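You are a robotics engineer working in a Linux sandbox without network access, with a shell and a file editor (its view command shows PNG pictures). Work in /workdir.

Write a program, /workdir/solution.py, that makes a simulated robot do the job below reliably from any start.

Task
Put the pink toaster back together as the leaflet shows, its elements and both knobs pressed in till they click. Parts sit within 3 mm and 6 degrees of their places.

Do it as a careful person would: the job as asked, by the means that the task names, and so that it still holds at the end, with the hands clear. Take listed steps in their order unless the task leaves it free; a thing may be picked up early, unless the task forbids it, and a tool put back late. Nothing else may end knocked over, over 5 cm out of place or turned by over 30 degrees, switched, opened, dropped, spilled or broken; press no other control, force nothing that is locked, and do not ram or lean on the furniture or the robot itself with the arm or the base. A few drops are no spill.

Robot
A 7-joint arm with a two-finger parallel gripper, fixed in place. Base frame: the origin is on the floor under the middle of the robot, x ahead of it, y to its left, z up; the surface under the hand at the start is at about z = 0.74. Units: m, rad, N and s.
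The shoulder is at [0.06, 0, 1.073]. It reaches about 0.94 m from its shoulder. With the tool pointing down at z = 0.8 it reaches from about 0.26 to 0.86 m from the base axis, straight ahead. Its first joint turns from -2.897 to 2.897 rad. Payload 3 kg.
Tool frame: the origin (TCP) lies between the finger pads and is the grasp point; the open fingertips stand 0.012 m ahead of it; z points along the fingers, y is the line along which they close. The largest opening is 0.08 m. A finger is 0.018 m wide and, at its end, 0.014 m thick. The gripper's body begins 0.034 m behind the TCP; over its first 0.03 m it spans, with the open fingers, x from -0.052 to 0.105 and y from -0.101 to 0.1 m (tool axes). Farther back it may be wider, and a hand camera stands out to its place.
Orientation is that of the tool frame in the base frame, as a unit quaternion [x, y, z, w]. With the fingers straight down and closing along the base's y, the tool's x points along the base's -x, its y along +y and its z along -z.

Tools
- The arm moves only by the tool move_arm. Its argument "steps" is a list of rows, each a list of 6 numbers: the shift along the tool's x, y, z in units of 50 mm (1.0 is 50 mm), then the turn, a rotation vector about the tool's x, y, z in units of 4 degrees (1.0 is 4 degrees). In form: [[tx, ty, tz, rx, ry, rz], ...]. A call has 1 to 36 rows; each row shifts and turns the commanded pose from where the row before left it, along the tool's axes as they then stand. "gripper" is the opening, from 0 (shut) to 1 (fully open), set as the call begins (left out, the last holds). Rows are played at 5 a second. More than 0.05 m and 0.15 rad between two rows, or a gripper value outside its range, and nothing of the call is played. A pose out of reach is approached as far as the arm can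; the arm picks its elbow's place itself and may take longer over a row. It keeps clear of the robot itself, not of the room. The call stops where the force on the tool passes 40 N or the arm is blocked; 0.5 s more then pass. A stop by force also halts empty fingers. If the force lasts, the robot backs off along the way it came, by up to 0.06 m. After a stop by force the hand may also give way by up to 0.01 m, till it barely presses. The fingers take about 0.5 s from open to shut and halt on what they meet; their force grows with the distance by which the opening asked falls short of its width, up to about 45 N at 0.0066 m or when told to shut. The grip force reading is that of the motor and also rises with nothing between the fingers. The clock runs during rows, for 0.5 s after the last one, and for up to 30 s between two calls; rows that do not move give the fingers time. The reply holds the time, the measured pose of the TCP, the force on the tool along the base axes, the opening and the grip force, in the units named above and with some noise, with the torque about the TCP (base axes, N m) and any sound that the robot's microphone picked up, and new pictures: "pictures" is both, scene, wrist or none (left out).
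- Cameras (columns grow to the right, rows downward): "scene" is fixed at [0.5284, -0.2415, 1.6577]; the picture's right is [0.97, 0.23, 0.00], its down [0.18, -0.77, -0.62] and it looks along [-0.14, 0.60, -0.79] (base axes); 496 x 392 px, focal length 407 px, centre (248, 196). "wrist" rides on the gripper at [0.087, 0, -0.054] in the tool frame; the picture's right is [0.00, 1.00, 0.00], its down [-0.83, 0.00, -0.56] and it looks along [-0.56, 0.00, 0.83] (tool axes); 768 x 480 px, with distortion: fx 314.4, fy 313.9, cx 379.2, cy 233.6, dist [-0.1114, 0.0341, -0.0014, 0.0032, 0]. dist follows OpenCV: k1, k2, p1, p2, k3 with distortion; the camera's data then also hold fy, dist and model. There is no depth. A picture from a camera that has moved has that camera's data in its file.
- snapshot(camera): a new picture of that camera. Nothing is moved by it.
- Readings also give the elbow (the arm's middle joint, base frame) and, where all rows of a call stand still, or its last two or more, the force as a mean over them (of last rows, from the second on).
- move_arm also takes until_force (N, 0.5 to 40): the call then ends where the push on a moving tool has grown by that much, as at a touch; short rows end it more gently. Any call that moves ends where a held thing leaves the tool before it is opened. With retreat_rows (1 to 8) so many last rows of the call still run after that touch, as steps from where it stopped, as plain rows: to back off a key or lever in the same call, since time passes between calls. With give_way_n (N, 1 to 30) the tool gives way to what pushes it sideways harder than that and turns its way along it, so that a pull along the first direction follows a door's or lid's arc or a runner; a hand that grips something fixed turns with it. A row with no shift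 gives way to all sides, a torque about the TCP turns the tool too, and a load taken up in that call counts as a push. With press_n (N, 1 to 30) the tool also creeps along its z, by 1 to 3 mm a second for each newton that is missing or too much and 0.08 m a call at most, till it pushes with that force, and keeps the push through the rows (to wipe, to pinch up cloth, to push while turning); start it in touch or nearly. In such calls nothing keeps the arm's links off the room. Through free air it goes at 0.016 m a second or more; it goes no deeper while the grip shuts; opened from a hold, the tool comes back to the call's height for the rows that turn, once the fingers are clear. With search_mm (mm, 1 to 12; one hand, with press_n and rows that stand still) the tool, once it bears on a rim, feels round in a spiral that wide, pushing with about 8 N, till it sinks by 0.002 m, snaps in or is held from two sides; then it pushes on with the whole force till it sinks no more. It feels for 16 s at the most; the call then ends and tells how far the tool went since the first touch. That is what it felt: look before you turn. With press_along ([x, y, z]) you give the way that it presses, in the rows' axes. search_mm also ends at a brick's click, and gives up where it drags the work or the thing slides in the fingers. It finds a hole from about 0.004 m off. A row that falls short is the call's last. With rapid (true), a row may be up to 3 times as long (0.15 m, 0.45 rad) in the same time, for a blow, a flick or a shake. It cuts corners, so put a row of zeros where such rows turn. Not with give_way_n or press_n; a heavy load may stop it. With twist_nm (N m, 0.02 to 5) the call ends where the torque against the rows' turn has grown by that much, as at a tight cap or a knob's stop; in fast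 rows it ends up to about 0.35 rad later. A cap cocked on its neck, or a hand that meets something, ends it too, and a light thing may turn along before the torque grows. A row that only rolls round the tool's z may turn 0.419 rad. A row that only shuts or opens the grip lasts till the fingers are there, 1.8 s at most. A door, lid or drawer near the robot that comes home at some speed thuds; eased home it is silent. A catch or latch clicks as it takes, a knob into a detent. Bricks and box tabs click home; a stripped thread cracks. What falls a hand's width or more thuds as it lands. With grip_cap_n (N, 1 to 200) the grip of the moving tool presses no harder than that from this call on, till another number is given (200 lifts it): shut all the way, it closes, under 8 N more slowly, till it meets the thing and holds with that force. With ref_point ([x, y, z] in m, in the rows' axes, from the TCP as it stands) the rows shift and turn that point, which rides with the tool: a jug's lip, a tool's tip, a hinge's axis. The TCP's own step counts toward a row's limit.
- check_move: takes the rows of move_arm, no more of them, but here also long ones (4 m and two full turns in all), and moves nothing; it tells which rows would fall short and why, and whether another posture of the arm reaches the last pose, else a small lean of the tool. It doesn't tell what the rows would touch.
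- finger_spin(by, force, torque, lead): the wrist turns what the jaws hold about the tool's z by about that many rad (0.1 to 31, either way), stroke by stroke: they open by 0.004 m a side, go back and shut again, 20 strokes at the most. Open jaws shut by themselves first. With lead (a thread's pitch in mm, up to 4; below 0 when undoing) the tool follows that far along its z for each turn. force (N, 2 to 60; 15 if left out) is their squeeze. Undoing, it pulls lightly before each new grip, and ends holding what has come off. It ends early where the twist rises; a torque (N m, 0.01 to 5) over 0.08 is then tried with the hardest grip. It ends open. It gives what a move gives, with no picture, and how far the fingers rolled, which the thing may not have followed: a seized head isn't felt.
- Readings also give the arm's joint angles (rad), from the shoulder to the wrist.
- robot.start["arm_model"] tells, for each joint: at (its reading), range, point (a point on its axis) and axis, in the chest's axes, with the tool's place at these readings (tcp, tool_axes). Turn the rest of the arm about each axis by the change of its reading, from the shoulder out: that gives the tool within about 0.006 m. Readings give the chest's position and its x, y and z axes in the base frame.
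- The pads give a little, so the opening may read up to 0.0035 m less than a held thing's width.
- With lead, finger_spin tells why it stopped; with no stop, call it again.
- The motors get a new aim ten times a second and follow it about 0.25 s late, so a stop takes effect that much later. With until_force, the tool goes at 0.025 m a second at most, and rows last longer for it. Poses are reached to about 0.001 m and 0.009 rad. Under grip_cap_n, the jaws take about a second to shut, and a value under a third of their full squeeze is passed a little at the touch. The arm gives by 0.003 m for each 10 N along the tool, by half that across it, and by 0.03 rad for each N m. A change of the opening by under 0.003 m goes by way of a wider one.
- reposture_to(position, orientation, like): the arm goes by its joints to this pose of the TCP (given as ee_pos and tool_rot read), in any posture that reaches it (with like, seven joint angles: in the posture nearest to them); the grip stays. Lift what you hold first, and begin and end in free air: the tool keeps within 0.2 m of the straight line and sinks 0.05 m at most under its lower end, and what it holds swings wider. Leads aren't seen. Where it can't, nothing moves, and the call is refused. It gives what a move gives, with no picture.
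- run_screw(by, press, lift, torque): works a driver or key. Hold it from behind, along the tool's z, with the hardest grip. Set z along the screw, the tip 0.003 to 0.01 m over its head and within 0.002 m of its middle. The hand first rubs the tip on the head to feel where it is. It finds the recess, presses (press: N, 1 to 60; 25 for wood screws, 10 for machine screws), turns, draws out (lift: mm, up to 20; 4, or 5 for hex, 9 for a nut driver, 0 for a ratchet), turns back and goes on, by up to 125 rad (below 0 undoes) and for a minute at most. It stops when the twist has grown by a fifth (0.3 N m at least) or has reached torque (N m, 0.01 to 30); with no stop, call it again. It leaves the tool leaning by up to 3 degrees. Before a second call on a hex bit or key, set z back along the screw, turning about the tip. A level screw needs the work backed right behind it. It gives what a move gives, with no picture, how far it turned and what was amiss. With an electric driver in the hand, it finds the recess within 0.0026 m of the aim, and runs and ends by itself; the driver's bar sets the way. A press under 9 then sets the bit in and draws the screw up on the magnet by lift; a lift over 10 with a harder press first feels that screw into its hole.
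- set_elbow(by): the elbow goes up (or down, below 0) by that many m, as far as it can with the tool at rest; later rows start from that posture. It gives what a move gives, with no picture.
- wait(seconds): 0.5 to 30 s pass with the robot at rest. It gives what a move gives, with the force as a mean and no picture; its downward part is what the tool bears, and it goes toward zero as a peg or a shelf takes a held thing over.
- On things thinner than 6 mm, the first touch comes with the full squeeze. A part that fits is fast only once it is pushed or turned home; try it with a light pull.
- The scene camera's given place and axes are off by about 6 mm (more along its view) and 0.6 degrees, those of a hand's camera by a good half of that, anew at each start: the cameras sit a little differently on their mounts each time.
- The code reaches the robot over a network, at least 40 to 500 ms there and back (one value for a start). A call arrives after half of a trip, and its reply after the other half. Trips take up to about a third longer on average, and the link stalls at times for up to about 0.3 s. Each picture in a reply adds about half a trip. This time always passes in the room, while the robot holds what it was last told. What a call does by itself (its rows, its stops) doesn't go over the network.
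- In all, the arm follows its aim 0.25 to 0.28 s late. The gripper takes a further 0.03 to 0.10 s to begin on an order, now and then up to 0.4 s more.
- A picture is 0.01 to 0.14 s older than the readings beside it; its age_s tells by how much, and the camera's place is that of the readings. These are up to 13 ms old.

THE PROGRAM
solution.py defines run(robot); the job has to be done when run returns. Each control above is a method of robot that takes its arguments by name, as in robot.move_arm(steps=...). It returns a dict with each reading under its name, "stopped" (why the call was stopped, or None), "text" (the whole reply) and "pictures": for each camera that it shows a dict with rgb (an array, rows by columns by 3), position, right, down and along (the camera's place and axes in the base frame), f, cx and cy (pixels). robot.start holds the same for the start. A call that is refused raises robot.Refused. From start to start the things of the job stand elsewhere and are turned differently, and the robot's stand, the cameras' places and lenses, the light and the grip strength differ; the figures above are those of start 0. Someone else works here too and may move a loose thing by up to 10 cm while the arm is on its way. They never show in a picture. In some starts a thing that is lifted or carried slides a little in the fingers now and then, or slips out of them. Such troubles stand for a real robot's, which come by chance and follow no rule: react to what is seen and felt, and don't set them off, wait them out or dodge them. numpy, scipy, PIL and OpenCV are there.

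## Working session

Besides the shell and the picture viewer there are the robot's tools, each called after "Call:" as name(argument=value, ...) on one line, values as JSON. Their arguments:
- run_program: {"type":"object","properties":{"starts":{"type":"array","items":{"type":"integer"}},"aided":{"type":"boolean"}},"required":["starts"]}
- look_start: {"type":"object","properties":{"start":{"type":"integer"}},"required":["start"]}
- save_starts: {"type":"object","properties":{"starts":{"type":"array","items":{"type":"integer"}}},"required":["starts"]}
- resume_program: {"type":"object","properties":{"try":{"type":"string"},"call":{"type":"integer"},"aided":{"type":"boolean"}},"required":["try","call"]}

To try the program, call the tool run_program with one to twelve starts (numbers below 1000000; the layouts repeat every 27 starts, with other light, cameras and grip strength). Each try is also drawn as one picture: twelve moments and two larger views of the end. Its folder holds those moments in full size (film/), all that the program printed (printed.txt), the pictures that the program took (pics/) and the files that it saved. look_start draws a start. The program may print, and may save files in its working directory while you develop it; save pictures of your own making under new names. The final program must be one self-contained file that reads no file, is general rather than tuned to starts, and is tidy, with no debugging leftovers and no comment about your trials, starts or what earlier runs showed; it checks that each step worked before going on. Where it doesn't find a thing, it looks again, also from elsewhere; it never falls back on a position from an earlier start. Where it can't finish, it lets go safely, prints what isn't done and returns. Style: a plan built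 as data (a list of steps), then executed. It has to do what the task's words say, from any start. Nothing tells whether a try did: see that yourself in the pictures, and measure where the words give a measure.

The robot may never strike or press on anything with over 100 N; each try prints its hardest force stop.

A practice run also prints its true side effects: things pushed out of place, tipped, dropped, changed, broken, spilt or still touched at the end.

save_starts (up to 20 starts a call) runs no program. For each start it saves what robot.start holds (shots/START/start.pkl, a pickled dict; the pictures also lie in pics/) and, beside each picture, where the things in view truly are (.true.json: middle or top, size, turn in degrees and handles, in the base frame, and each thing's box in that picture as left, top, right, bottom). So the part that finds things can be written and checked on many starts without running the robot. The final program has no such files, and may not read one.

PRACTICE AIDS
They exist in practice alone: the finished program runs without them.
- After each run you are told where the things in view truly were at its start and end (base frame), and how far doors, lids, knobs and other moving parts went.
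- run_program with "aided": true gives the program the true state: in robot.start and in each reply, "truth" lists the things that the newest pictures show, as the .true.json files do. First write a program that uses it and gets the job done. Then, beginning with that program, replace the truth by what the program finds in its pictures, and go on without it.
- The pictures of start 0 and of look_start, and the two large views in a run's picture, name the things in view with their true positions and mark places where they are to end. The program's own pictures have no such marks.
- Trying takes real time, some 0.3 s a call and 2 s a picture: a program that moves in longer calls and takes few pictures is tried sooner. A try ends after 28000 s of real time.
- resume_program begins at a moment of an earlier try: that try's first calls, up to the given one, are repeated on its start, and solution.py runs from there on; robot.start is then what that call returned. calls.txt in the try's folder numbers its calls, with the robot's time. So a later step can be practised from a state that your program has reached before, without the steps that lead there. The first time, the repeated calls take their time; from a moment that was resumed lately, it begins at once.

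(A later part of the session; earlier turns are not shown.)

View /workdir/v/m1.png

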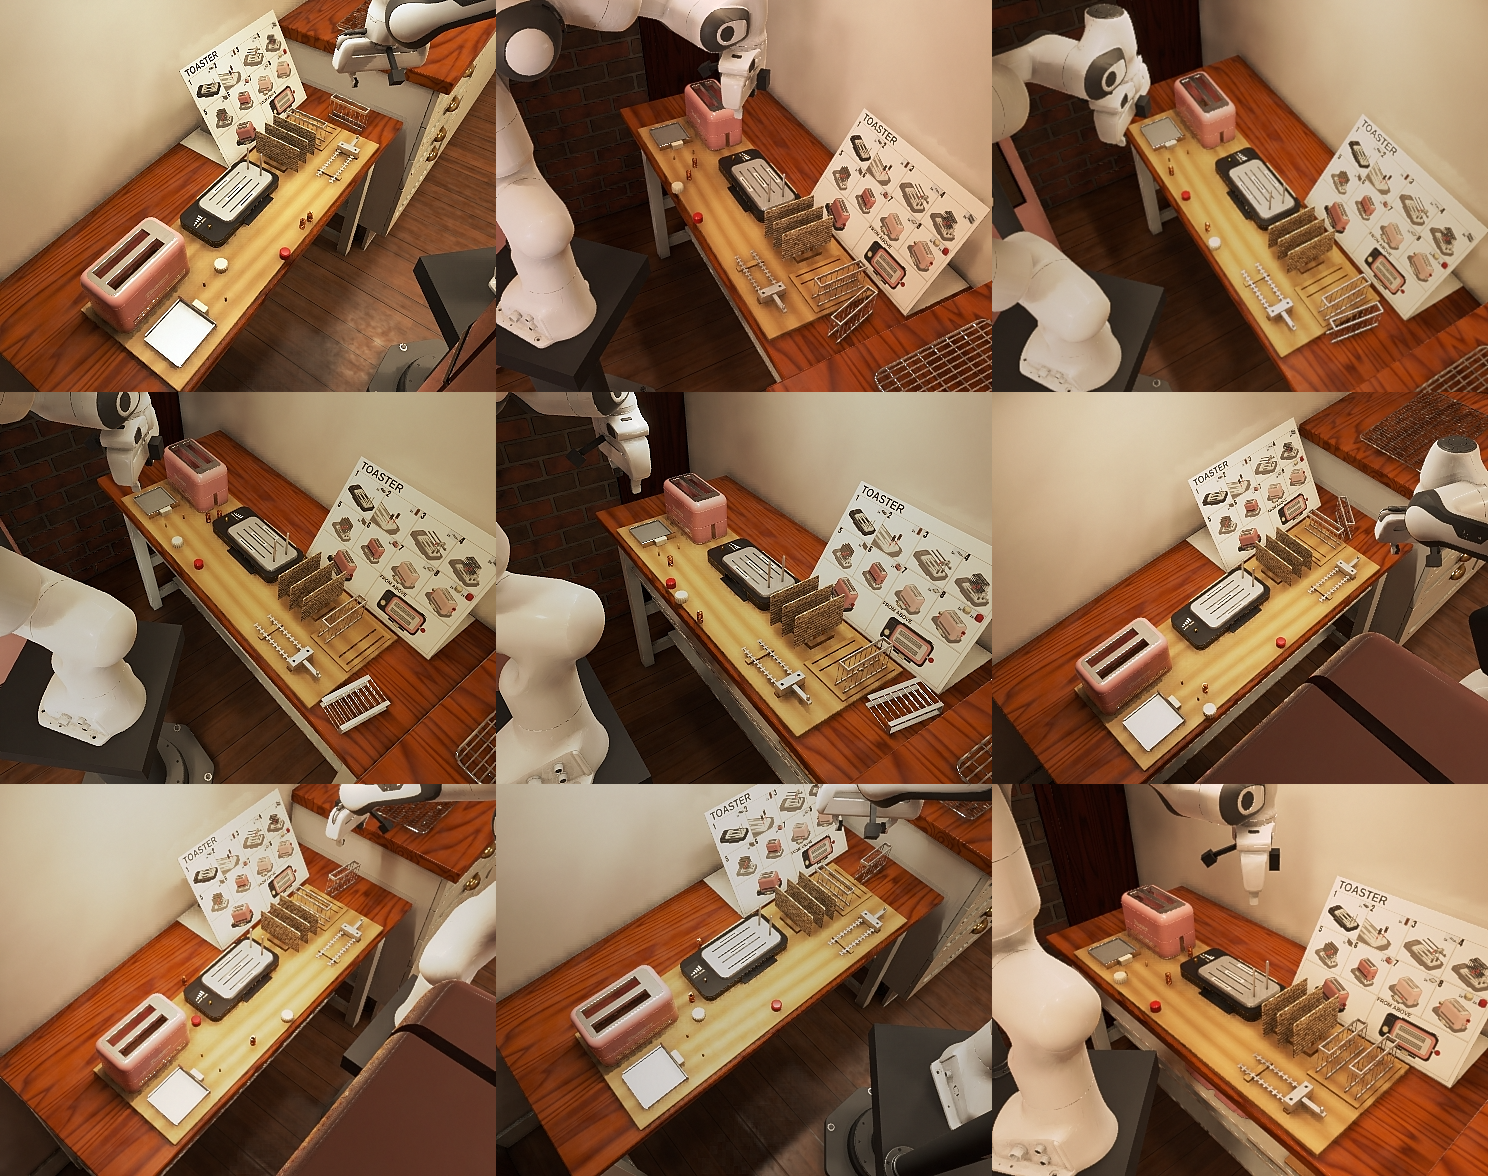

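View /workdir/v/m2.png

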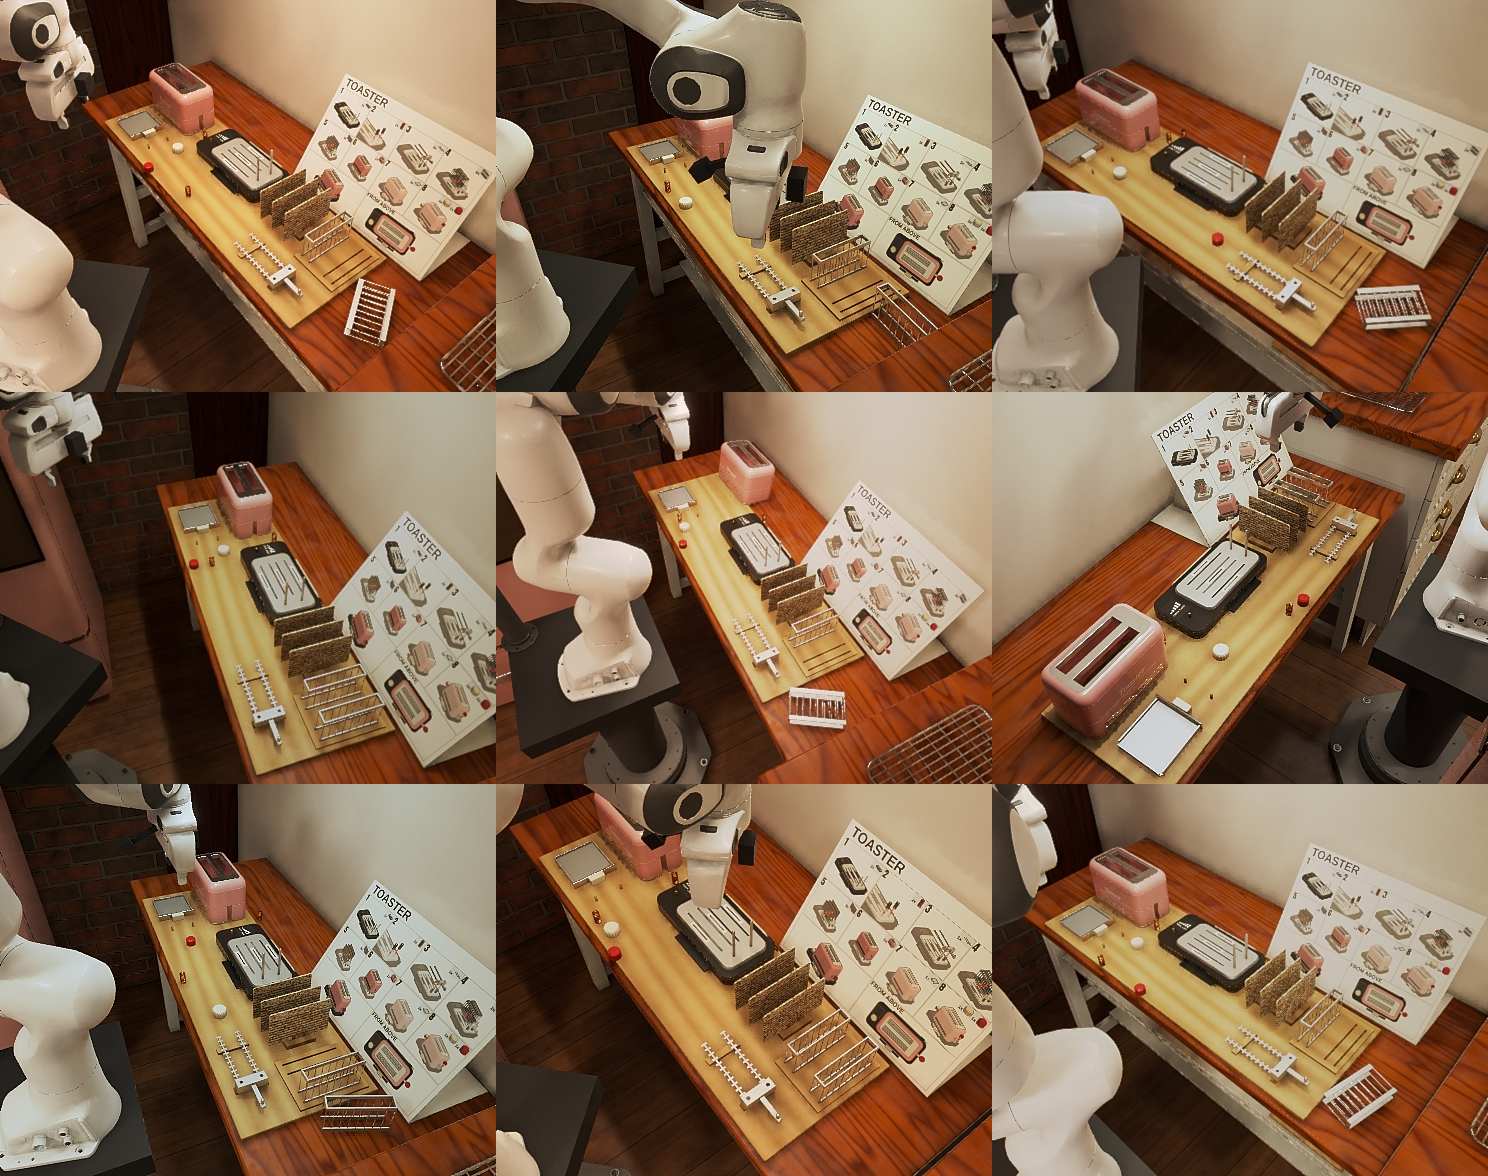

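```bash
cd /workdir; cat > tab.py <<'E'
import json,numpy as np,pickle,sys
def load(s):
    th=json.load(open(f'shots/{s}/pics/000_scene.true.json'))['things']
    tw=json.load(open(f'shots/{s}/pics/000_wrist.true.json'))['things']
    for t in tw:
        if not any(u['name']==t['name'] and u['centre']==t['centre'] for u in th): th.append(t)
    return th
if __name__=='__main__':
  for s in range(27):
    th=load(s)
    b=[t for t in th if 'toaster base' in t['name']]
    if not b: print(s,'no base'); continue
    b=b[0]
    a=np.radians(b['yaw']);R=np.array([[np.cos(a),np.sin(a)],[-np.sin(a),np.cos(a)]])
    d=pickle.load(open(f'shots/{s}/start.pkl','rb'))
    print(s,'base',b['centre'],b['yaw'],'robot',(R@-np.array(b['centre'][:2])).round(3),'chest',d['chest position'][2],'ee',d['ee_pos'],d['tool_rot'])
    out=''
    for t in sorted(th,key=lambda t:t['name']):
        if t is b: continue
        p=R@(np.array(t['centre'][:2])-b['centre'][:2])
        if len(sys.argv)>1 and not any(k in t['name'] for k in sys.argv[1:]): continue
        out+=' | %s %.0f %.0f %.0f y%.0f t%d'%(t['name'].split()[-1][:2],p[0]*1e3,p[1]*1e3,(t['centre'][2]-b['foot_top_z'][0])*1e3,(t['yaw']-b['yaw']+180)%360-180,t['tilt'])
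    print(out)
E
python3 tab.py spring knob dial guard; python3 tab.py carriage tray element shell leaflet board | grep -v base
```

```text
0 base [0.38, 0.497, 0.81] -45.0 robot [ 0.083 -0.62 ] chest 1.0729 ee [0.1398, 0.4891, 1.0463] [0.0, 1.0, 0.0, 0.0]
 | sp -249 113 3 y155 t0 | sp -163 -71 15 y-163 t0 | di -58 -180 9 y72 t0 | kn -182 112 1 y26 t90 | gu 343 -5 38 y90 t0 | gu 494 -3 26 y123 t0
1 base [0.309, 0.567, 0.81] -45.0 robot [ 0.182 -0.619] chest 1.0729 ee [0.3699, 0.2928, 1.0793] [0.0, 1.0, 0.0, 0.0]
 | sp -86 -162 15 y-155 t0 | di -127 105 -3 y81 t0 | kn -23 -176 10 y-136 t0 | gu 342 -4 38 y90 t0 | gu 518 -9 1 y-23 t90
2 base [0.62, 0.233, 0.81] -90.0 robot [ 0.233 -0.62 ] chest 1.0732 ee [0.516, 0.0466, 1.0031] [0.0, 1.0, 0.0, 0.0]
 | sp -158 -6 15 y177 t0 | sp -30 -175 15 y128 t0 | di 151 -121 9 y164 t0 | kn -125 -191 10 y-82 t0 | gu 343 -5 38 y90 t0 | gu 413 -5 38 y90 t0
3 base [0.67, 0.283, 0.81] -90.0 robot [ 0.283 -0.67 ] chest 1.073 ee [0.4439, 0.2341, 1.0382] [0.0, 1.0, 0.0, 0.0]
 | sp -159 111 3 y-152 t0 | sp -114 -163 15 y153 t0 | di 12 -169 9 y-29 t0 | kn -180 -196 10 y78 t0 | gu 343 -5 38 y90 t0 | gu 413 -5 38 y90 t0
4 no base
5 no base
6 no base
7 base [0.309, 0.497, 0.81] -45.0 robot [ 0.133 -0.57 ] chest 1.073 ee [0.3704, 0.3548, 1.063] [0.0, 1.0, 0.0, 0.0]
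 | sp -164 8 15 y-67 t0 | sp -203 -122 15 y178 t0 | di -41 -185 9 y35 t0 | kn -9 107 -2 y51 t0 | gu 509 -4 26 y-95 t0 | gu 414 -5 38 y90 t0
8 base [0.57, 0.283, 0.81] -90.0 robot [ 0.283 -0.57 ] chest 1.073 ee [0.3878, 0.2818, 1.0753] [0.0, 1.0, 0.0, 0.0]
 | sp -164 -107 15 y-102 t0 | sp -52 -170 15 y8 t0 | di -154 -162 9 y5 t0 | kn 75 -167 10 y-121 t0 | gu 343 -5 38 y90 t0 | gu 506 -31 1 y-104 t90
9 no base
10 base [0.345, 0.532, 0.81] -45.0 robot [ 0.132 -0.62 ] chest 1.0729 ee [0.3431, 0.4423, 1.0869] [0.0, 1.0, 0.0, 0.0]
 | sp -167 -115 15 y-2 t0 | sp -122 -151 15 y-16 t0 | di -94 -197 9 y-116 t0 | kn 45 -195 10 y-168 t0 | gu 490 -23 26 y-75 t0 | gu 412 -5 38 y90 t0
11 no base
12 base [0.309, 0.497, 0.81] -45.0 robot [ 0.133 -0.57 ] chest 1.0728 ee [0.0724, 0.3952, 1.0542] [0.0, 1.0, 0.001, -0.001]
 | sp -170 -42 15 y-168 t0 | sp -159 -8 15 y-26 t0 | di -143 -165 9 y-91 t0 | kn -35 -165 10 y-10 t0 | gu 343 -5 38 y90 t0 | gu 500 -121 1 y80 t90
13 base [0.62, 0.233, 0.81] -90.0 robot [ 0.233 -0.62 ] chest 1.0729 ee [0.3615, 0.3236, 1.0683] [0.0, 1.0, 0.0, 0.0]
 | sp 78 -196 15 y57 t0 | sp -165 -150 15 y-23 t0 | di -19 -194 9 y169 t0 | kn -82 -191 10 y103 t0 | gu 510 15 1 y-101 t90 | gu 413 -5 38 y90 t0
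14 no base
15 no base
16 base [0.309, 0.567, 0.81] -45.0 robot [ 0.182 -0.619] chest 1.0731 ee [0.4443, 0.3133, 1.0927] [0.0, 1.0, 0.0, 0.0]
 | sp -161 -21 15 y-94 t0 | sp -46 103 3 y-42 t0 | di -174 -66 9 y178 t0 | kn -13 -169 10 y-109 t0 | gu 342 -4 38 y90 t0 | gu 506 -11 32 y6 t6
17 base [0.309, 0.426, 0.81] -45.0 robot [ 0.083 -0.52 ] chest 1.073 ee [0.3702, 0.4198, 1.0242] [0.0, 1.0, 0.0, 0.0]
 | sp -122 -95 15 y-14 t0 | sp -183 21 15 y157 t0 | di -218 -177 9 y-71 t0 | kn -58 -180 10 y-13 t0 | gu 343 -5 38 y90 t0 | gu 413 -4 38 y90 t0
18 base [0.309, 0.567, 0.81] -45.0 robot [ 0.182 -0.619] chest 1.0729 ee [-0.0165, 0.3994, 1.0203] [0.0, 1.0, 0.0, 0.0]
 | sp -164 -1 15 y-87 t0 | sp 8 -165 15 y-168 t0 | di -168 -93 9 y0 t0 | kn -142 -199 10 y88 t0 | gu 342 -4 38 y90 t0 | gu 516 -48 1 y-59 t90
19 no base
20 base [0.309, 0.426, 0.81] -45.0 robot [ 0.083 -0.52 ] chest 1.0731 ee [-0.0111, 0.5043, 1.0028] [0.0, 1.0, 0.0, 0.0]
 | sp -171 54 15 y-119 t0 | sp -160 98 3 y-143 t0 | di -169 -118 9 y-26 t0 | kn 153 -124 10 y-21 t0 | gu 343 -5 38 y90 t0 | gu 521 -35 1 y-137 t90
21 no base
22 base [0.52, 0.183, 0.81] -90.0 robot [ 0.183 -0.52 ] chest 1.073 ee [0.3747, 0.4157, 1.0197] [0.0, 1.0, 0.0, 0.0]
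 | sp -227 -155 15 y0 t0 | sp -119 101 3 y-144 t0 | di -185 -155 9 y3 t0 | kn -114 -187 10 y50 t0 | gu 343 -5 38 y90 t0 | gu 512 -99 1 y58 t90
23 base [0.52, 0.283, 0.81] -90.0 robot [ 0.283 -0.52 ] chest 1.073 ee [0.4787, 0.0785, 1.0603] [0.0, 1.0, 0.0, 0.0]
 | sp 36 -170 15 y-134 t0 | sp -181 3 15 y41 t0 | di -135 -111 9 y-96 t0 | kn 81 -180 10 y86 t0 | gu 343 -5 38 y90 t0 | gu 413 -5 38 y90 t0
24 base [0.52, 0.283, 0.81] -90.0 robot [ 0.283 -0.52 ] chest 1.073 ee [0.3561, 0.3296, 1.0346] [0.0, 1.0, 0.0, 0.0]
 | sp -208 110 3 y-180 t0 | sp 3 -186 15 y-14 t0 | di 141 -138 9 y-149 t0 | kn -146 -123 10 y-31 t0 | gu 492 4 26 y-111 t0 | gu 413 -5 38 y90 t0
25 base [0.309, 0.567, 0.81] -45.0 robot [ 0.182 -0.619] chest 1.073 ee [0.3615, 0.4274, 1.0658] [0.0, 1.0, 0.0, 0.0]
 | sp -170 17 15 y-157 t0 | sp -170 -180 15 y-88 t0 | di -127 -169 9 y-20 t0 | kn -66 -195 10 y31 t0 | gu 342 -4 38 y90 t0 | gu 413 -4 38 y90 t0
26 no base
 | ca 315 -145 21 y0 t0 | tr -334 -125 10 y90 t0 | el 190 -5 49 y90 t3 | el 233 -5 49 y90 t3 | el 276 -5 49 y90 t3 | sh -313 13 65 y0 t0 | bo 8 -59 2 y0 t0
 | ca 315 -145 21 y0 t0 | tr -334 -124 10 y90 t0 | el 190 -4 49 y90 t3 | el 233 -5 49 y90 t3 | el 276 -4 49 y90 t3 | sh -313 14 65 y0 t0 | le 318 195 121 y0 t0 | bo 8 -57 2 y0 t0
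 | ca 315 -145 21 y0 t0 | tr -334 -125 10 y90 t0 | el 190 -5 49 y90 t3 | el 233 -5 49 y90 t3 | el 276 -5 49 y90 t3 | sh -312 13 65 y0 t0 | le 318 195 121 y0 t0 | bo 8 -58 2 y0 t0
 | ca 315 -145 21 y0 t0 | tr -334 -125 10 y90 t0 | el 190 -5 49 y90 t3 | el 233 -5 49 y90 t3 | el 276 -5 49 y90 t3 | sh -312 13 65 y0 t0 | bo 8 -58 2 y0 t0
 | ca 315 -145 21 y0 t0 | tr -334 -124 10 y90 t0 | el 190 -5 49 y90 t3 | el 233 -5 49 y90 t3 | el 276 -5 49 y90 t3 | sh -312 13 65 y0 t0 | le 311 202 121 y0 t0 | bo 8 -58 2 y0 t0
 | ca 315 -145 21 y0 t0 | tr -334 -125 10 y90 t0 | el 190 -5 49 y90 t3 | el 233 -5 49 y90 t3 | el 276 -5 49 y90 t3 | sh -312 13 65 y0 t0 | bo 8 -58 2 y0 t0
 | ca 315 -145 21 y0 t0 | tr -334 -125 10 y90 t0 | el 190 -6 49 y90 t3 | el 233 -5 49 y90 t3 | el 275 -5 49 y90 t3 | sh -313 13 65 y0 t0 | le 317 194 121 y0 t0 | bo 7 -58 2 y0 t0
 | ca 315 -145 21 y0 t0 | tr -334 -124 10 y90 t0 | el 190 -5 49 y90 t3 | el 233 -5 49 y90 t3 | el 276 -5 49 y90 t3 | sh -312 13 65 y0 t0 | bo 8 -58 2 y0 t0
 | ca 315 -145 21 y0 t0 | tr -334 -125 10 y90 t0 | el 190 -5 49 y90 t3 | el 233 -5 49 y90 t3 | el 276 -5 49 y90 t3 | sh -312 13 65 y0 t0 | bo 8 -58 2 y0 t0
 | ca 315 -145 21 y0 t0 | tr -334 -124 10 y90 t0 | el 190 -4 49 y90 t3 | el 233 -5 49 y90 t3 | el 276 -4 49 y90 t3 | sh -313 14 65 y0 t0 | le 318 195 121 y0 t0 | bo 8 -57 2 y0 t0
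 | ca 315 -145 21 y0 t0 | tr -334 -124 10 y90 t0 | el 190 -5 49 y90 t3 | el 233 -5 49 y90 t3 | el 276 -5 49 y90 t3 | sh -312 13 65 y0 t0 | le 318 195 121 y0 t0 | bo 8 -57 2 y0 t0
 | ca 315 -145 21 y0 t0 | tr -334 -124 10 y90 t0 | el 190 -4 49 y90 t3 | el 233 -5 49 y90 t3 | el 276 -4 49 y90 t3 | sh -313 14 65 y0 t0 | bo 8 -57 2 y0 t0
 | ca 315 -145 21 y0 t0 | tr -334 -124 10 y90 t0 | el 190 -5 49 y90 t3 | el 233 -5 49 y90 t3 | el 276 -5 49 y90 t3 | sh -312 13 65 y0 t0 | bo 8 -57 2 y0 t0
 | ca 315 -145 21 y0 t0 | tr -334 -125 10 y90 t0 | el 190 -5 49 y90 t3 | el 233 -5 49 y90 t3 | el 276 -5 49 y90 t3 | sh -315 127 61 y-178 t7 | bo 8 -58 2 y0 t0
 | ca 315 -145 21 y0 t0 | tr -334 -125 10 y90 t0 | el 190 -5 49 y90 t3 | el 233 -5 49 y90 t3 | el 276 -5 49 y90 t3 | sh -312 13 65 y0 t0 | le 324 198 121 y1 t0 | bo 8 -58 2 y0 t0
 | ca 315 -145 21 y0 t0 | tr -334 -125 10 y90 t0 | el 190 -5 49 y90 t3 | el 233 -5 49 y90 t3 | el 276 -5 49 y90 t3 | sh -312 13 65 y0 t0 | bo 8 -58 2 y0 t0
 | ca 315 -145 21 y0 t0 | tr -334 -124 10 y90 t0 | el 190 -4 49 y90 t3 | el 233 -5 49 y90 t3 | el 276 -4 49 y90 t3 | sh -313 14 65 y0 t0 | le 318 195 121 y0 t0 | bo 8 -57 2 y0 t0
```

```bash
cd /workdir; for s in 4 5 6 9 11; do echo $s; cat shots/$s/pics/000_scene.true.json | head -c 1500; echo; cat shots/$s/pics/000_wrist.true.json | head -c 400; echo; done
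```

```text
4
{"time_s": 0.0, "things": [{"name": "copper spring", "centre": [0.262, 0.27, 0.767], "size": [0.015, 0.015, 0.03], "yaw": 154.0, "tilt": 0, "foot_top_z": [0.752, 0.782], "box": [308, 217, 315, 228]}, {"name": "copper spring", "centre": [0.242, 0.328, 0.767], "size": [0.015, 0.015, 0.03], "yaw": -159.0, "tilt": 0, "foot_top_z": [0.752, 0.782], "box": [286, 224, 293, 235]}, {"name": "bread carriage", "centre": [0.465, 0.136, 0.773], "size": [0.2, 0.062, 0.026], "yaw": -45.0, "tilt": 0, "foot_top_z": [0.76, 0.786], "box": [320, 142, 370, 189]}, {"name": "wire guard", "centre": [0.583, 0.216, 0.79], "size": [0.124, 0.027, 0.076], "yaw": 45.0, "tilt": 0, "foot_top_z": [0.752, 0.828], "box": [298, 108, 339, 150]}, {"name": "wire guard", "centre": [0.681, 0.064, 0.753], "size": [0.124, 0.027, 0.076], "yaw": -165.0, "tilt": 90, "foot_top_z": [0.74, 0.767], "box": [339, 99, 380, 134]}, {"name": "pink toaster shell", "centre": [0.133, 0.692, 0.817], "size": [0.21, 0.115, 0.13], "yaw": -45.0, "tilt": 0, "foot_top_z": [0.752, 0.882], "box": [77, 209, 185, 318]}, {"name": "crumb tray", "centre": [0.02, 0.61, 0.762], "size": [0.108, 0.13, 0.02], "yaw": 45.0, "tilt": 0, "foot_top_z": [0.752, 0.772], "box": [133, 286, 203, 356]}, {"name": "heating element", "centre": [0.475, 0.324, 0.801], "size": [0.14, 0.003, 0.099], "yaw": 45.0, "tilt": 3, "foot_top_z": [0.752, 0.851], "box": [265, 129, 305, 175]}, {"name": "heating element", "centre": [0.506, 0.293, 0.801], "size": [0.14, 0.003, 0.099], 
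{"time_s": 0.0, "things": [{"name": "copper spring", "centre": [0.262, 0.27, 0.767], "size": [0.015, 0.015, 0.03], "yaw": 154.0, "tilt": 0, "foot_top_z": [0.752, 0.782]}, {"name": "copper spring", "centre": [0.242, 0.328, 0.767], "size": [0.015, 0.015, 0.03], "yaw": -159.0, "tilt": 0, "foot_top_z": [0.752, 0.782]}, {"name": "bread carriage", "centre": [0.465, 0.136, 0.773], "size": [0.2, 0.062, 0.
5
{"time_s": 0.0, "things": [{"name": "copper spring", "centre": [0.482, 0.269, 0.767], "size": [0.015, 0.015, 0.03], "yaw": -135.0, "tilt": 0, "foot_top_z": [0.752, 0.782], "box": [202, 204, 209, 217]}, {"name": "copper spring", "centre": [0.768, 0.426, 0.755], "size": [0.015, 0.015, 0.03], "yaw": -4.0, "tilt": 0, "foot_top_z": [0.74, 0.77], "box": [291, 150, 297, 161]}, {"name": "bread carriage", "centre": [0.525, -0.032, 0.773], "size": [0.2, 0.062, 0.026], "yaw": -90.0, "tilt": 0, "foot_top_z": [0.76, 0.786], "box": [230, 270, 276, 357]}, {"name": "wire guard", "centre": [0.665, -0.06, 0.79], "size": [0.124, 0.027, 0.076], "yaw": 0.0, "tilt": 0, "foot_top_z": [0.752, 0.828], "box": [293, 278, 360, 322]}, {"name": "wire guard", "centre": [0.665, -0.13, 0.79], "size": [0.124, 0.027, 0.076], "yaw": 0.0, "tilt": 0, "foot_top_z": [0.752, 0.828], "box": [305, 308, 376, 355]}, {"name": "pink toaster shell", "centre": [0.683, 0.595, 0.817], "size": [0.21, 0.115, 0.13], "yaw": -90.0, "tilt": 0, "foot_top_z": [0.752, 0.882], "box": [224, 73, 277, 150]}, {"name": "crumb tray", "centre": [0.545, 0.617, 0.762], "size": [0.108, 0.13, 0.02], "yaw": 0.0, "tilt": 0, "foot_top_z": [0.752, 0.772], "box": [184, 113, 225, 143]}, {"name": "heating element", "centre": [0.665, 0.093, 0.801], "size": [0.14, 0.003, 0.099], "yaw": 0.0, "tilt": 3, "foot_top_z": [0.752, 0.851], "box": [270, 218, 332, 258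]}, {"name": "heating element", "centre": [0.665, 0.05, 0.801], "size": [0.14, 0.003, 0.099], "yaw":
{"time_s": 0.0, "things": [{"name": "copper spring", "centre": [0.482, 0.269, 0.767], "size": [0.015, 0.015, 0.03], "yaw": -135.0, "tilt": 0, "foot_top_z": [0.752, 0.782], "box": [322, 294, 335, 315]}, {"name": "copper spring", "centre": [0.768, 0.426, 0.755], "size": [0.015, 0.015, 0.03], "yaw": -4.0, "tilt": 0, "foot_top_z": [0.74, 0.77], "box": [417, 392, 424, 406]}, {"name": "bread carriage", 
6
{"time_s": 0.0, "things": [{"name": "copper spring", "centre": [0.42, 0.352, 0.767], "size": [0.015, 0.015, 0.03], "yaw": 40.0, "tilt": 0, "foot_top_z": [0.752, 0.782], "box": [260, 254, 266, 264]}, {"name": "bread carriage", "centre": [0.475, -0.082, 0.773], "size": [0.2, 0.062, 0.026], "yaw": -90.0, "tilt": 0, "foot_top_z": [0.76, 0.786], "box": [319, 129, 368, 176]}, {"name": "wire guard", "centre": [0.615, -0.11, 0.79], "size": [0.124, 0.027, 0.076], "yaw": 0.0, "tilt": 0, "foot_top_z": [0.752, 0.828], "box": [299, 96, 337, 136]}, {"name": "wire guard", "centre": [0.615, -0.18, 0.79], "size": [0.124, 0.027, 0.076], "yaw": 0.0, "tilt": 0, "foot_top_z": [0.752, 0.828], "box": [311, 84, 351, 124]}, {"name": "pink toaster shell", "centre": [0.633, 0.545, 0.817], "size": [0.21, 0.115, 0.13], "yaw": -90.0, "tilt": 0, "foot_top_z": [0.752, 0.882], "box": [95, 201, 193, 300]}, {"name": "crumb tray", "centre": [0.495, 0.567, 0.762], "size": [0.108, 0.13, 0.02], "yaw": 0.0, "tilt": 0, "foot_top_z": [0.752, 0.772], "box": [147, 271, 210, 335]}, {"name": "heating element", "centre": [0.615, 0.043, 0.801], "size": [0.14, 0.003, 0.099], "yaw": 0.0, "tilt": 3, "foot_top_z": [0.752, 0.851], "box": [267, 119, 305, 162]}, {"name": "heating element", "centre": [0.615, 0.0, 0.801], "size": [0.14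, 0.003, 0.099], "yaw": 0.0, "tilt": 3, "foot_top_z": [0.752, 0.851], "box": [276, 111, 315, 154]}, {"name": "heating element", "centre": [0.615, -0.043, 0.801], "size": [0.14, 0.003, 0.099], "yaw": 0
{"time_s": 0.0, "things": [{"name": "copper spring", "centre": [0.42, 0.352, 0.767], "size": [0.015, 0.015, 0.03], "yaw": 40.0, "tilt": 0, "foot_top_z": [0.752, 0.782]}, {"name": "bread carriage", "centre": [0.475, -0.082, 0.773], "size": [0.2, 0.062, 0.026], "yaw": -90.0, "tilt": 0, "foot_top_z": [0.76, 0.786], "box": [338, 106, 539, 173]}, {"name": "wire guard", "centre": [0.615, -0.11, 0.79], "
9
{"time_s": 0.0, "things": [{"name": "copper spring", "centre": [0.283, 0.478, 0.767], "size": [0.015, 0.015, 0.03], "yaw": -43.0, "tilt": 0, "foot_top_z": [0.752, 0.782], "box": [299, 218, 306, 230]}, {"name": "copper spring", "centre": [0.302, 0.455, 0.767], "size": [0.015, 0.015, 0.03], "yaw": -150.0, "tilt": 0, "foot_top_z": [0.752, 0.782], "box": [307, 211, 313, 222]}, {"name": "bread carriage", "centre": [0.5, 0.313, 0.773], "size": [0.2, 0.062, 0.026], "yaw": -45.0, "tilt": 0, "foot_top_z": [0.76, 0.786], "box": [315, 135, 360, 183]}, {"name": "wire guard", "centre": [0.619, 0.392, 0.79], "size": [0.124, 0.027, 0.076], "yaw": 45.0, "tilt": 0, "foot_top_z": [0.752, 0.828], "box": [286, 107, 328, 146]}, {"name": "wire guard", "centre": [0.682, 0.24, 0.778], "size": [0.124, 0.027, 0.076], "yaw": -139.0, "tilt": 0, "foot_top_z": [0.74, 0.816], "box": [328, 93, 370, 132]}, {"name": "pink toaster shell", "centre": [0.168, 0.868, 0.817], "size": [0.21, 0.115, 0.13], "yaw": -45.0, "tilt": 0, "foot_top_z": [0.752, 0.882], "box": [80, 217, 190, 334]}, {"name": "crumb tray", "centre": [0.055, 0.786, 0.762], "size": [0.108, 0.13, 0.02], "yaw": 45.0, "tilt": 0, "foot_top_z": [0.752, 0.772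], "box": [144, 296, 218, 369]}, {"name": "heating element", "centre": [0.511, 0.5, 0.801], "size": [0.14, 0.003, 0.099], "yaw": 45.0, "tilt": 3, "foot_top_z": [0.752, 0.851], "box": [256, 130, 299, 173]}, {"name": "heating element", "centre": [0.541, 0.47, 0.801], "size": [0.14, 0.003, 0.099], "yaw
{"time_s": 0.0, "things": [{"name": "copper spring", "centre": [0.283, 0.478, 0.767], "size": [0.015, 0.015, 0.03], "yaw": -43.0, "tilt": 0, "foot_top_z": [0.752, 0.782]}, {"name": "copper spring", "centre": [0.302, 0.455, 0.767], "size": [0.015, 0.015, 0.03], "yaw": -150.0, "tilt": 0, "foot_top_z": [0.752, 0.782]}, {"name": "bread carriage", "centre": [0.5, 0.313, 0.773], "size": [0.2, 0.062, 0.0
11
{"time_s": 0.0, "things": [{"name": "copper spring", "centre": [0.221, 0.406, 0.767], "size": [0.015, 0.015, 0.03], "yaw": 96.0, "tilt": 0, "foot_top_z": [0.752, 0.782], "box": [213, 222, 219, 232]}, {"name": "copper spring", "centre": [0.062, 0.571, 0.767], "size": [0.015, 0.015, 0.03], "yaw": 47.0, "tilt": 0, "foot_top_z": [0.752, 0.782], "box": [176, 166, 182, 176]}, {"name": "bread carriage", "centre": [0.429, 0.242, 0.773], "size": [0.2, 0.062, 0.026], "yaw": -45.0, "tilt": 0, "foot_top_z": [0.76, 0.786], "box": [249, 263, 305, 331]}, {"name": "wire guard", "centre": [0.629, 0.219, 0.778], "size": [0.124, 0.027, 0.076], "yaw": 36.0, "tilt": 0, "foot_top_z": [0.74, 0.816], "box": [333, 302, 391, 344]}, {"name": "wire guard", "centre": [0.598, 0.272, 0.79], "size": [0.124, 0.027, 0.076], "yaw": 45.0, "tilt": 0, "foot_top_z": [0.752, 0.828], "box": [326, 274, 379, 321]}, {"name": "pink toaster shell", "centre": [0.098, 0.798, 0.817], "size": [0.21, 0.115, 0.13], "yaw": -45.0, "tilt": 0, "foot_top_z": [0.752, 0.882], "box": [182, 72, 244, 150]}, {"name": "crumb tray", "centre":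 [-0.015, 0.716, 0.762], "size": [0.108, 0.13, 0.02], "yaw": 45.0, "tilt": 0, "foot_top_z": [0.752, 0.772], "box": [148, 116, 194, 152]}, {"name": "heating element", "centre": [0.44, 0.43, 0.801], "size": [0.14, 0.003, 0.099], "yaw": 45.0, "tilt": 3, "foot_top_z": [0.752, 0.851], "box": [276, 206, 323, 249]}, {"name": "heating element", "centre": [0.47, 0.399, 0.801], "size": [0.14, 0.003, 0.099], "yaw
{"time_s": 0.0, "things": [{"name": "copper spring", "centre": [0.221, 0.406, 0.767], "size": [0.015, 0.015, 0.03], "yaw": 96.0, "tilt": 0, "foot_top_z": [0.752, 0.782], "box": [375, 217, 385, 235]}, {"name": "copper spring", "centre": [0.062, 0.571, 0.767], "size": [0.015, 0.015, 0.03], "yaw": 47.0, "tilt": 0, "foot_top_z": [0.752, 0.782], "box": [506, 109, 528, 127]}, {"name": "bread carriage", 
```

Call:
look_start(start=22)

```text
time_s: 0.0
ee_pos: [0.3747, 0.4157, 1.0197]
tool_rot: [0.0, 1.0, 0.0, 0.0]
contact_force: [0.8, -0.2, -0.1]
torque: [0.01, 0.01, 0.0]
gripper_width: 0.0801
grip_force: 0.1
joint angles: [0.918, -0.019, 0.005, 2.232, 0.0, 0.929, 0.923]
elbow: [0.1049, 0.063, 1.3907]
chest position: [-0.0, 0.0001, 1.073]
chest axes: [[1.0, 0.0, 0.0], [0.0, 1.0, 0.0], [0.0, 0.0, 1.0]]
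pictures: runs/003_start22/pics/000_scene.png, runs/003_start22/pics/000_wrist.png
```

```bash
cd /workdir; python3 - <<'E'
from tab import *
for s in range(27):
    th=load(s)
    b=[t for t in th if 'tray' in t['name']][0]
    yaw=b['yaw']-90
    a=np.radians(yaw);R=np.array([[np.cos(a),np.sin(a)],[-np.sin(a),np.cos(a)]])
    o=np.array(b['centre'][:2])-R.T@[-.334,-.125]
    out=f'{s} o={o.round(3)} yaw={yaw} rob={(R@-o).round(3)}'
    for t in sorted(th,key=lambda t:t['name']):
        p=R@(np.array(t['centre'][:2])-o)
        n=t['name'].split()[-1][:2]
        if n in('el','tr','bo','ba','le'):
            if n in('el',) and t['tilt']==3: continue
            if n!='el':continue
        if n=='ca' and abs(p[0]-.315)<.003: continue
        if n=='sh' and abs(p[1]-.013)<.003: continue
        if n=='gu' and abs(p[1]+.005)<.003 and p[0]<.42 and t['tilt']==0: continue
        out+=' | %s %.0f %.0f %.0f y%.0f t%d'%(n,p[0]*1e3,p[1]*1e3,(t['centre'][2]-.752)*1e3,(t['yaw']-yaw+180)%360-180,t['tilt'])
    print(out, len(th))
print(set(t['name'] for s in range(27) for t in load(s)))
print([t for t in load(1) if 'leaf' in t['name']])
E
```

```text
0 o=[0.38  0.497] yaw=-45.0 rob=[ 0.083 -0.62 ] | sp -248 113 3 y155 t0 | sp -163 -71 15 y-163 t0 | di -58 -179 9 y72 t0 | kn -181 113 1 y26 t90 | gu 494 -3 26 y123 t0 14
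1 o=[0.31  0.568] yaw=-45.0 rob=[ 0.183 -0.621] | sp -85 -163 15 y-155 t0 | di -126 104 -3 y81 t0 | kn -23 -177 10 y-136 t0 | gu 519 -10 1 y-23 t90 14
2 o=[0.62  0.233] yaw=-90.0 rob=[ 0.233 -0.62 ] | sp -158 -6 15 y177 t0 | sp -30 -175 15 y128 t0 | di 151 -121 9 y164 t0 | kn -125 -191 10 y-82 t0 15
3 o=[0.67  0.283] yaw=-90.0 rob=[ 0.283 -0.67 ] | sp -159 111 3 y-152 t0 | sp -114 -163 15 y153 t0 | di 12 -169 9 y-29 t0 | kn -180 -196 10 y78 t0 14
4 o=[0.345 0.462] yaw=-45.0 rob=[ 0.083 -0.57 ] | sp 78 -194 15 y-161 t0 | sp 22 -167 15 y-114 t0 | di -86 -192 9 y116 t0 | kn -147 -133 10 y150 t0 | gu 519 -44 1 y-120 t90 12
5 o=[0.67  0.283] yaw=-90.0 rob=[ 0.283 -0.67 ] | sp 14 -188 15 y-45 t0 | sp -143 98 3 y86 t0 | di -174 -153 9 y-108 t0 | kn -64 -183 10 y102 t0 12
6 o=[0.62  0.233] yaw=-90.0 rob=[ 0.233 -0.62 ] | sp -119 -200 15 y130 t0 | di -167 -93 9 y0 t0 | kn -177 -191 10 y115 t0 12
7 o=[0.31  0.497] yaw=-45.0 rob=[ 0.133 -0.57 ] | sp -164 8 15 y-67 t0 | sp -203 -123 15 y178 t0 | di -41 -186 9 y35 t0 | kn -9 106 -2 y51 t0 | gu 509 -5 26 y-95 t0 15
8 o=[0.57  0.283] yaw=-90.0 rob=[ 0.283 -0.57 ] | sp -164 -107 15 y-102 t0 | sp -52 -170 15 y8 t0 | di -154 -162 9 y5 t0 | kn 75 -167 10 y-121 t0 | gu 506 -31 1 y-104 t90 14
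9 o=[0.38  0.638] yaw=-45.0 rob=[ 0.183 -0.72 ] | sp 45 -182 15 y2 t0 | sp 75 -184 15 y-105 t0 | di -167 -92 9 y0 t0 | kn -52 -194 10 y105 t0 | gu 495 -68 26 y-94 t0 14
10 o=[0.345 0.532] yaw=-45.0 rob=[ 0.133 -0.62 ] | sp -166 -114 15 y-2 t0 | sp -121 -151 15 y-16 t0 | di -94 -197 9 y-116 t0 | kn 46 -195 10 y-168 t0 | gu 490 -23 26 y-75 t0 15
11 o=[0.31  0.568] yaw=-45.0 rob=[ 0.183 -0.621] | sp 52 -177 15 y141 t0 | sp -177 -173 15 y92 t0 | di 105 -185 9 y3 t0 | kn -77 -177 10 y-26 t0 | gu 473 -21 26 y81 t0 13
12 o=[0.31  0.497] yaw=-45.0 rob=[ 0.133 -0.57 ] | sp -171 -42 15 y-168 t0 | sp -159 -8 15 y-26 t0 | di -143 -166 9 y-91 t0 | kn -35 -165 10 y-10 t0 | gu 500 -121 1 y80 t90 14
13 o=[0.62  0.233] yaw=-90.0 rob=[ 0.233 -0.62 ] | sp 78 -196 15 y57 t0 | sp -165 -150 15 y-23 t0 | di -19 -194 9 y169 t0 | kn -82 -191 10 y103 t0 | gu 510 15 1 y-101 t90 14
14 o=[0.451 0.568] yaw=-45.0 rob=[ 0.083 -0.72 ] | sp -198 -150 15 y-149 t0 | di -228 -199 9 y92 t0 | kn 38 -184 10 y-103 t0 | gu 506 -13 26 y-129 t0 11
15 o=[0.52  0.233] yaw=-90.0 rob=[ 0.233 -0.52 ] | sp -115 -166 15 y-154 t0 | sp -89 107 3 y-178 t0 | di 4 -183 9 y52 t0 | kn -165 -13 10 y-7 t0 | gu 510 -4 32 y174 t6 13
16 o=[0.31  0.568] yaw=-45.0 rob=[ 0.183 -0.621] | sp -161 -22 15 y-94 t0 | sp -46 101 3 y-42 t0 | di -173 -68 9 y178 t0 | kn -13 -170 10 y-109 t0 | gu 507 -13 32 y6 t6 15
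17 o=[0.31  0.426] yaw=-45.0 rob=[ 0.082 -0.52 ] | sp -123 -96 15 y-14 t0 | sp -183 20 15 y157 t0 | di -219 -178 9 y-71 t0 | kn -58 -180 10 y-13 t0 15
18 o=[0.31  0.568] yaw=-45.0 rob=[ 0.183 -0.621] | sp -164 -3 15 y-87 t0 | sp 9 -167 15 y-168 t0 | di -167 -94 9 y0 t0 | kn -142 -200 10 y88 t0 | gu 517 -49 1 y-59 t90 14
19 o=[0.345 0.532] yaw=-45.0 rob=[ 0.133 -0.62 ] | sp -132 -184 15 y2 t0 | di -46 -171 9 y77 t0 | gu 512 -4 26 y177 t0 10
20 o=[0.31  0.426] yaw=-45.0 rob=[ 0.082 -0.52 ] | sp -171 53 15 y-119 t0 | sp -160 97 3 y-143 t0 | di -169 -119 9 y-26 t0 | kn 152 -125 10 y-21 t0 | gu 521 -35 1 y-137 t90 14
21 o=[0.416 0.603] yaw=-45.0 rob=[ 0.133 -0.72 ] | sp -169 58 15 y-94 t0 | sp -128 -136 15 y80 t0 | di -167 -94 9 y0 t0 | kn -138 -184 10 y95 t0 12
22 o=[0.52  0.183] yaw=-90.0 rob=[ 0.183 -0.52 ] | sp -227 -155 15 y0 t0 | sp -119 101 3 y-144 t0 | di -185 -155 9 y3 t0 | sh -315 127 61 y-178 t7 | kn -114 -187 10 y50 t0 | gu 512 -99 1 y58 t90 14
23 o=[0.52  0.283] yaw=-90.0 rob=[ 0.283 -0.52 ] | sp 36 -170 15 y-134 t0 | sp -181 3 15 y41 t0 | di -135 -111 9 y-96 t0 | kn 81 -180 10 y86 t0 15
24 o=[0.52  0.283] yaw=-90.0 rob=[ 0.283 -0.52 ] | sp -208 110 3 y-180 t0 | sp 3 -186 15 y-14 t0 | di 141 -138 9 y-149 t0 | kn -146 -123 10 y-31 t0 | gu 492 4 26 y-111 t0 14
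25 o=[0.31  0.568] yaw=-45.0 rob=[ 0.183 -0.621] | sp -169 16 15 y-157 t0 | sp -170 -182 15 y-88 t0 | di -126 -170 9 y-20 t0 | kn -66 -196 10 y31 t0 15
26 o=[0.62  0.233] yaw=-90.0 rob=[ 0.233 -0.62 ] | sp -178 -197 15 y142 t0 | sp -180 -14 15 y-128 t0 | di -167 -93 9 y0 t0 | kn -36 -194 10 y-105 t0 | gu 500 -89 1 y76 t90 12
{'bread carriage', 'heating element', 'wire guard', 'toaster leaflet', 'crumb tray', 'pink toaster shell', 'copper spring', 'toaster base', 'toaster parts board', 'red lever knob', 'cream dial'}
[{'name': 'toaster leaflet', 'centre': [0.672, 0.48, 0.873], 'size': [0.42, 0.193, 0.265], 'yaw': -45.0, 'tilt': 0, 'foot_top_z': [0.74, 1.005], 'box': [199, 0, 347, 131]}]
```

View /workdir/runs/003_start22/pics/000_wrist.png

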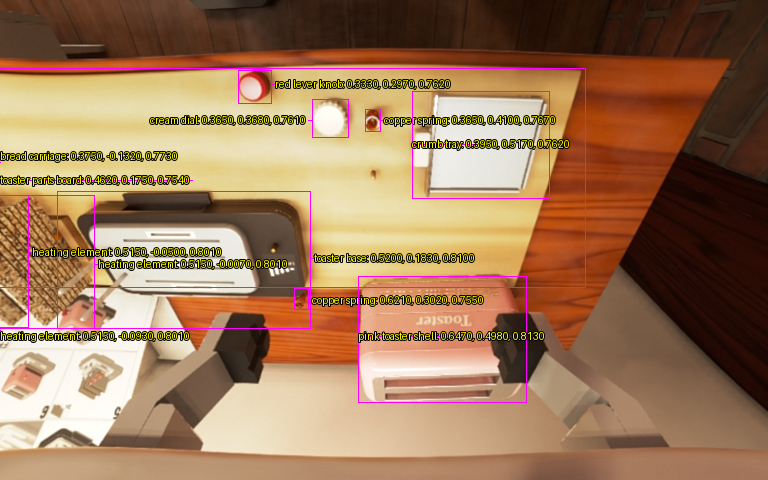

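```bash
cd /workdir; mkdir -p src; cat > src/x_lib.py <<'E'
import numpy as np, pickle, time
from scipy.spatial.transform import Rotation as Rot
def T_of(p,R):
    T=np.eye(4);T[:3,:3]=R;T[:3,3]=p;return T
def rz(d): return Rot.from_euler('z',d,degrees=True).as_matrix()
def rx(d): return Rot.from_euler('x',d,degrees=True).as_matrix()
def ry(d): return Rot.from_euler('y',d,degrees=True).as_matrix()
DOWN=np.diag([-1.,1,-1])
CAM_P=np.array([.087,0,-.054])
class Arm:
    def __init__(s,robot):
        s.r=robot;s.last=robot.start;s.W=np.eye(4);s.log=[]
    def pose(s):
        return np.linalg.inv(s.W)@T_of(s.last['ee_pos'],Rot.from_quat(s.last['tool_rot']).as_matrix())
    def rows(s,A,B,step=.045,turn=.13):
        rv=Rot.from_matrix(A[:3,:3].T@B[:3,:3]).as_rotvec();d=B[:3,3]-A[:3,3]
        n=int(max(1,np.ceil(np.linalg.norm(d)/step),np.ceil(np.linalg.norm(rv)/turn)))
        out=[]
        for i in range(n):
            R=A[:3,:3]@Rot.from_rotvec(rv*i/n).as_matrix()
            out.append([*(R.T@d/n/.05),*(np.degrees(rv)/n/4)])
        return [[float(x) for x in r] for r in out]
    def go(s,*Ts,step=.045,turn=.13,still=0,**kw):
        A=s.pose();rows=[]
        for B in Ts: rows+=s.rows(A,B,step,turn);A=B
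        rows+=[[0]*6]*still
        pics=kw.pop('pictures','none')
        while rows:
            s.last=s.r.move_arm(steps=rows[:36],pictures=pics if len(rows)<=36 else 'none',**kw);rows=rows[36:]
            if s.last['stopped']: break
        P=s.pose()
        print('go err',((P[:3,3]-B[:3,3])*1e3).round(1),np.degrees(Rot.from_matrix(P[:3,:3]@B[:3,:3].T).as_rotvec()).round(2),'at',(P[:3,3]*1e3).round(1),'F',s.last['contact_force'],'w',s.last['gripper_width'],'t',s.last['time_s'],s.last['stopped'] or '')
        return s.last
    def shot(s,name,cam='wrist'):
        r=s.r.snapshot(camera=cam);p=dict(r['pictures'][cam])
        p['T']=s.pose();p['W']=s.W;p['truth']=r.get('truth');p['width']=s.last['gripper_width']
        pickle.dump(p,open(name+'.pkl','wb'));return p
def look(target,dist,az,el):
    """tool pose with the camera looking at target, along azimuth az, el degrees below level"""
    d=rz(az)@ry(el)@[1,0,0]
    R=rz(az)@ry(el-55.75)@DOWN
    return T_of(np.array(target)-d*dist-R@CAM_P,R)
def down(x,y,z,az=90): return T_of([x,y,z],rz(az)@DOWN)
def trueW(truth):
    th=truth['things'] if isinstance(truth,dict) else truth
    b=[t for t in th if 'tray' in t['name']][0];yaw=b['yaw']-90
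    R=rz(yaw);o=np.array([*b['centre'][:2],.752])-R@[-.334,-.125,0]
    return T_of(o,R)
E
cat > src/e1.py <<'E'
def run(robot):
    a=Arm(robot);a.W=trueW(robot.start['truth']);print(a.W)
    t=time.time()
    V=[('leaf',(.318,.16,.13),.33,90,35),('leaf1',(.21,.17,.16),.17,90,35),('leaf2',(.32,.17,.16),.17,90,35),('leaf3',(.43,.17,.16),.17,90,35),
       ('leaf4',(.22,.15,.10),.19,90,45),('leaf5',(.40,.14,.08),.19,90,45),
       ('gu',(.38,-.005,.04),.22,90,70),('el',(.233,-.005,.04),.24,90,70),('ca',(.315,-.145,.02),.2,90,75),
       ('base',(0,0,.03),.25,90,80),('base2',(0,-.03,.03),.24,90,40),('base3',(0,0,.03),.26,45,50),('base4',(0,0,.03),.26,135,50),
       ('shell',(-.312,.013,.1),.26,90,75),('tray',(-.334,-.125,.0),.2,90,70),('shell2',(-.27,.0,.06),.28,150,45),('small',(-.12,-.13,0),.2,90,70)]
    for n,tg,d,az,el in V:
        T=look(tg,d,az,el)
        print(n,T[:3,3].round(3))
        a.go(T,still=2);a.shot(n);print(a.last['joint angles'],time.time()-t)
    print(a.last['text'])
E
cat src/x_lib.py src/e1.py > solution.py; python3 -c "
exec(open('src/x_lib.py').read())
for n,tg,d,az,el in [('leaf',(.318,.16,.13),.33,90,35),('leaf1',(.21,.17,.16),.17,90,35),('leaf4',(.22,.15,.10),.19,90,45),('gu',(.38,-.005,.04),.22,90,70),('el',(.233,-.005,.04),.24,90,70),('ca',(.315,-.145,.02),.2,90,75),('base',(0,0,.03),.25,90,80),('base2',(0,-.03,.03),.24,90,40),('base3',(0,0,.03),.26,45,50),('shell',(-.312,.013,.1),.26,90,75),('tray',(-.334,-.125,.0),.2,90,70),('shell2',(-.27,.0,.06),.28,150,45),('small',(-.12,-.13,0),.2,90,70)]: print(n,look(tg,d,az,el)[:3,3].round(3))"
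```

```text
leaf [ 0.318 -0.01   0.3  ]
leaf1 [0.21  0.131 0.238]
leaf4 [0.22  0.111 0.198]
gu [ 0.38  -0.009  0.173]
el [ 0.233 -0.016  0.192]
ca [ 0.315 -0.132  0.134]
base [0.    0.014 0.191]
base2 [-0.    -0.115  0.156]
base3 [-0.053 -0.053  0.184]
shell [-0.312  0.01   0.271]
tray [-0.334 -0.122  0.114]
shell2 [-0.181 -0.051  0.221]
small [-0.12  -0.127  0.114]
```

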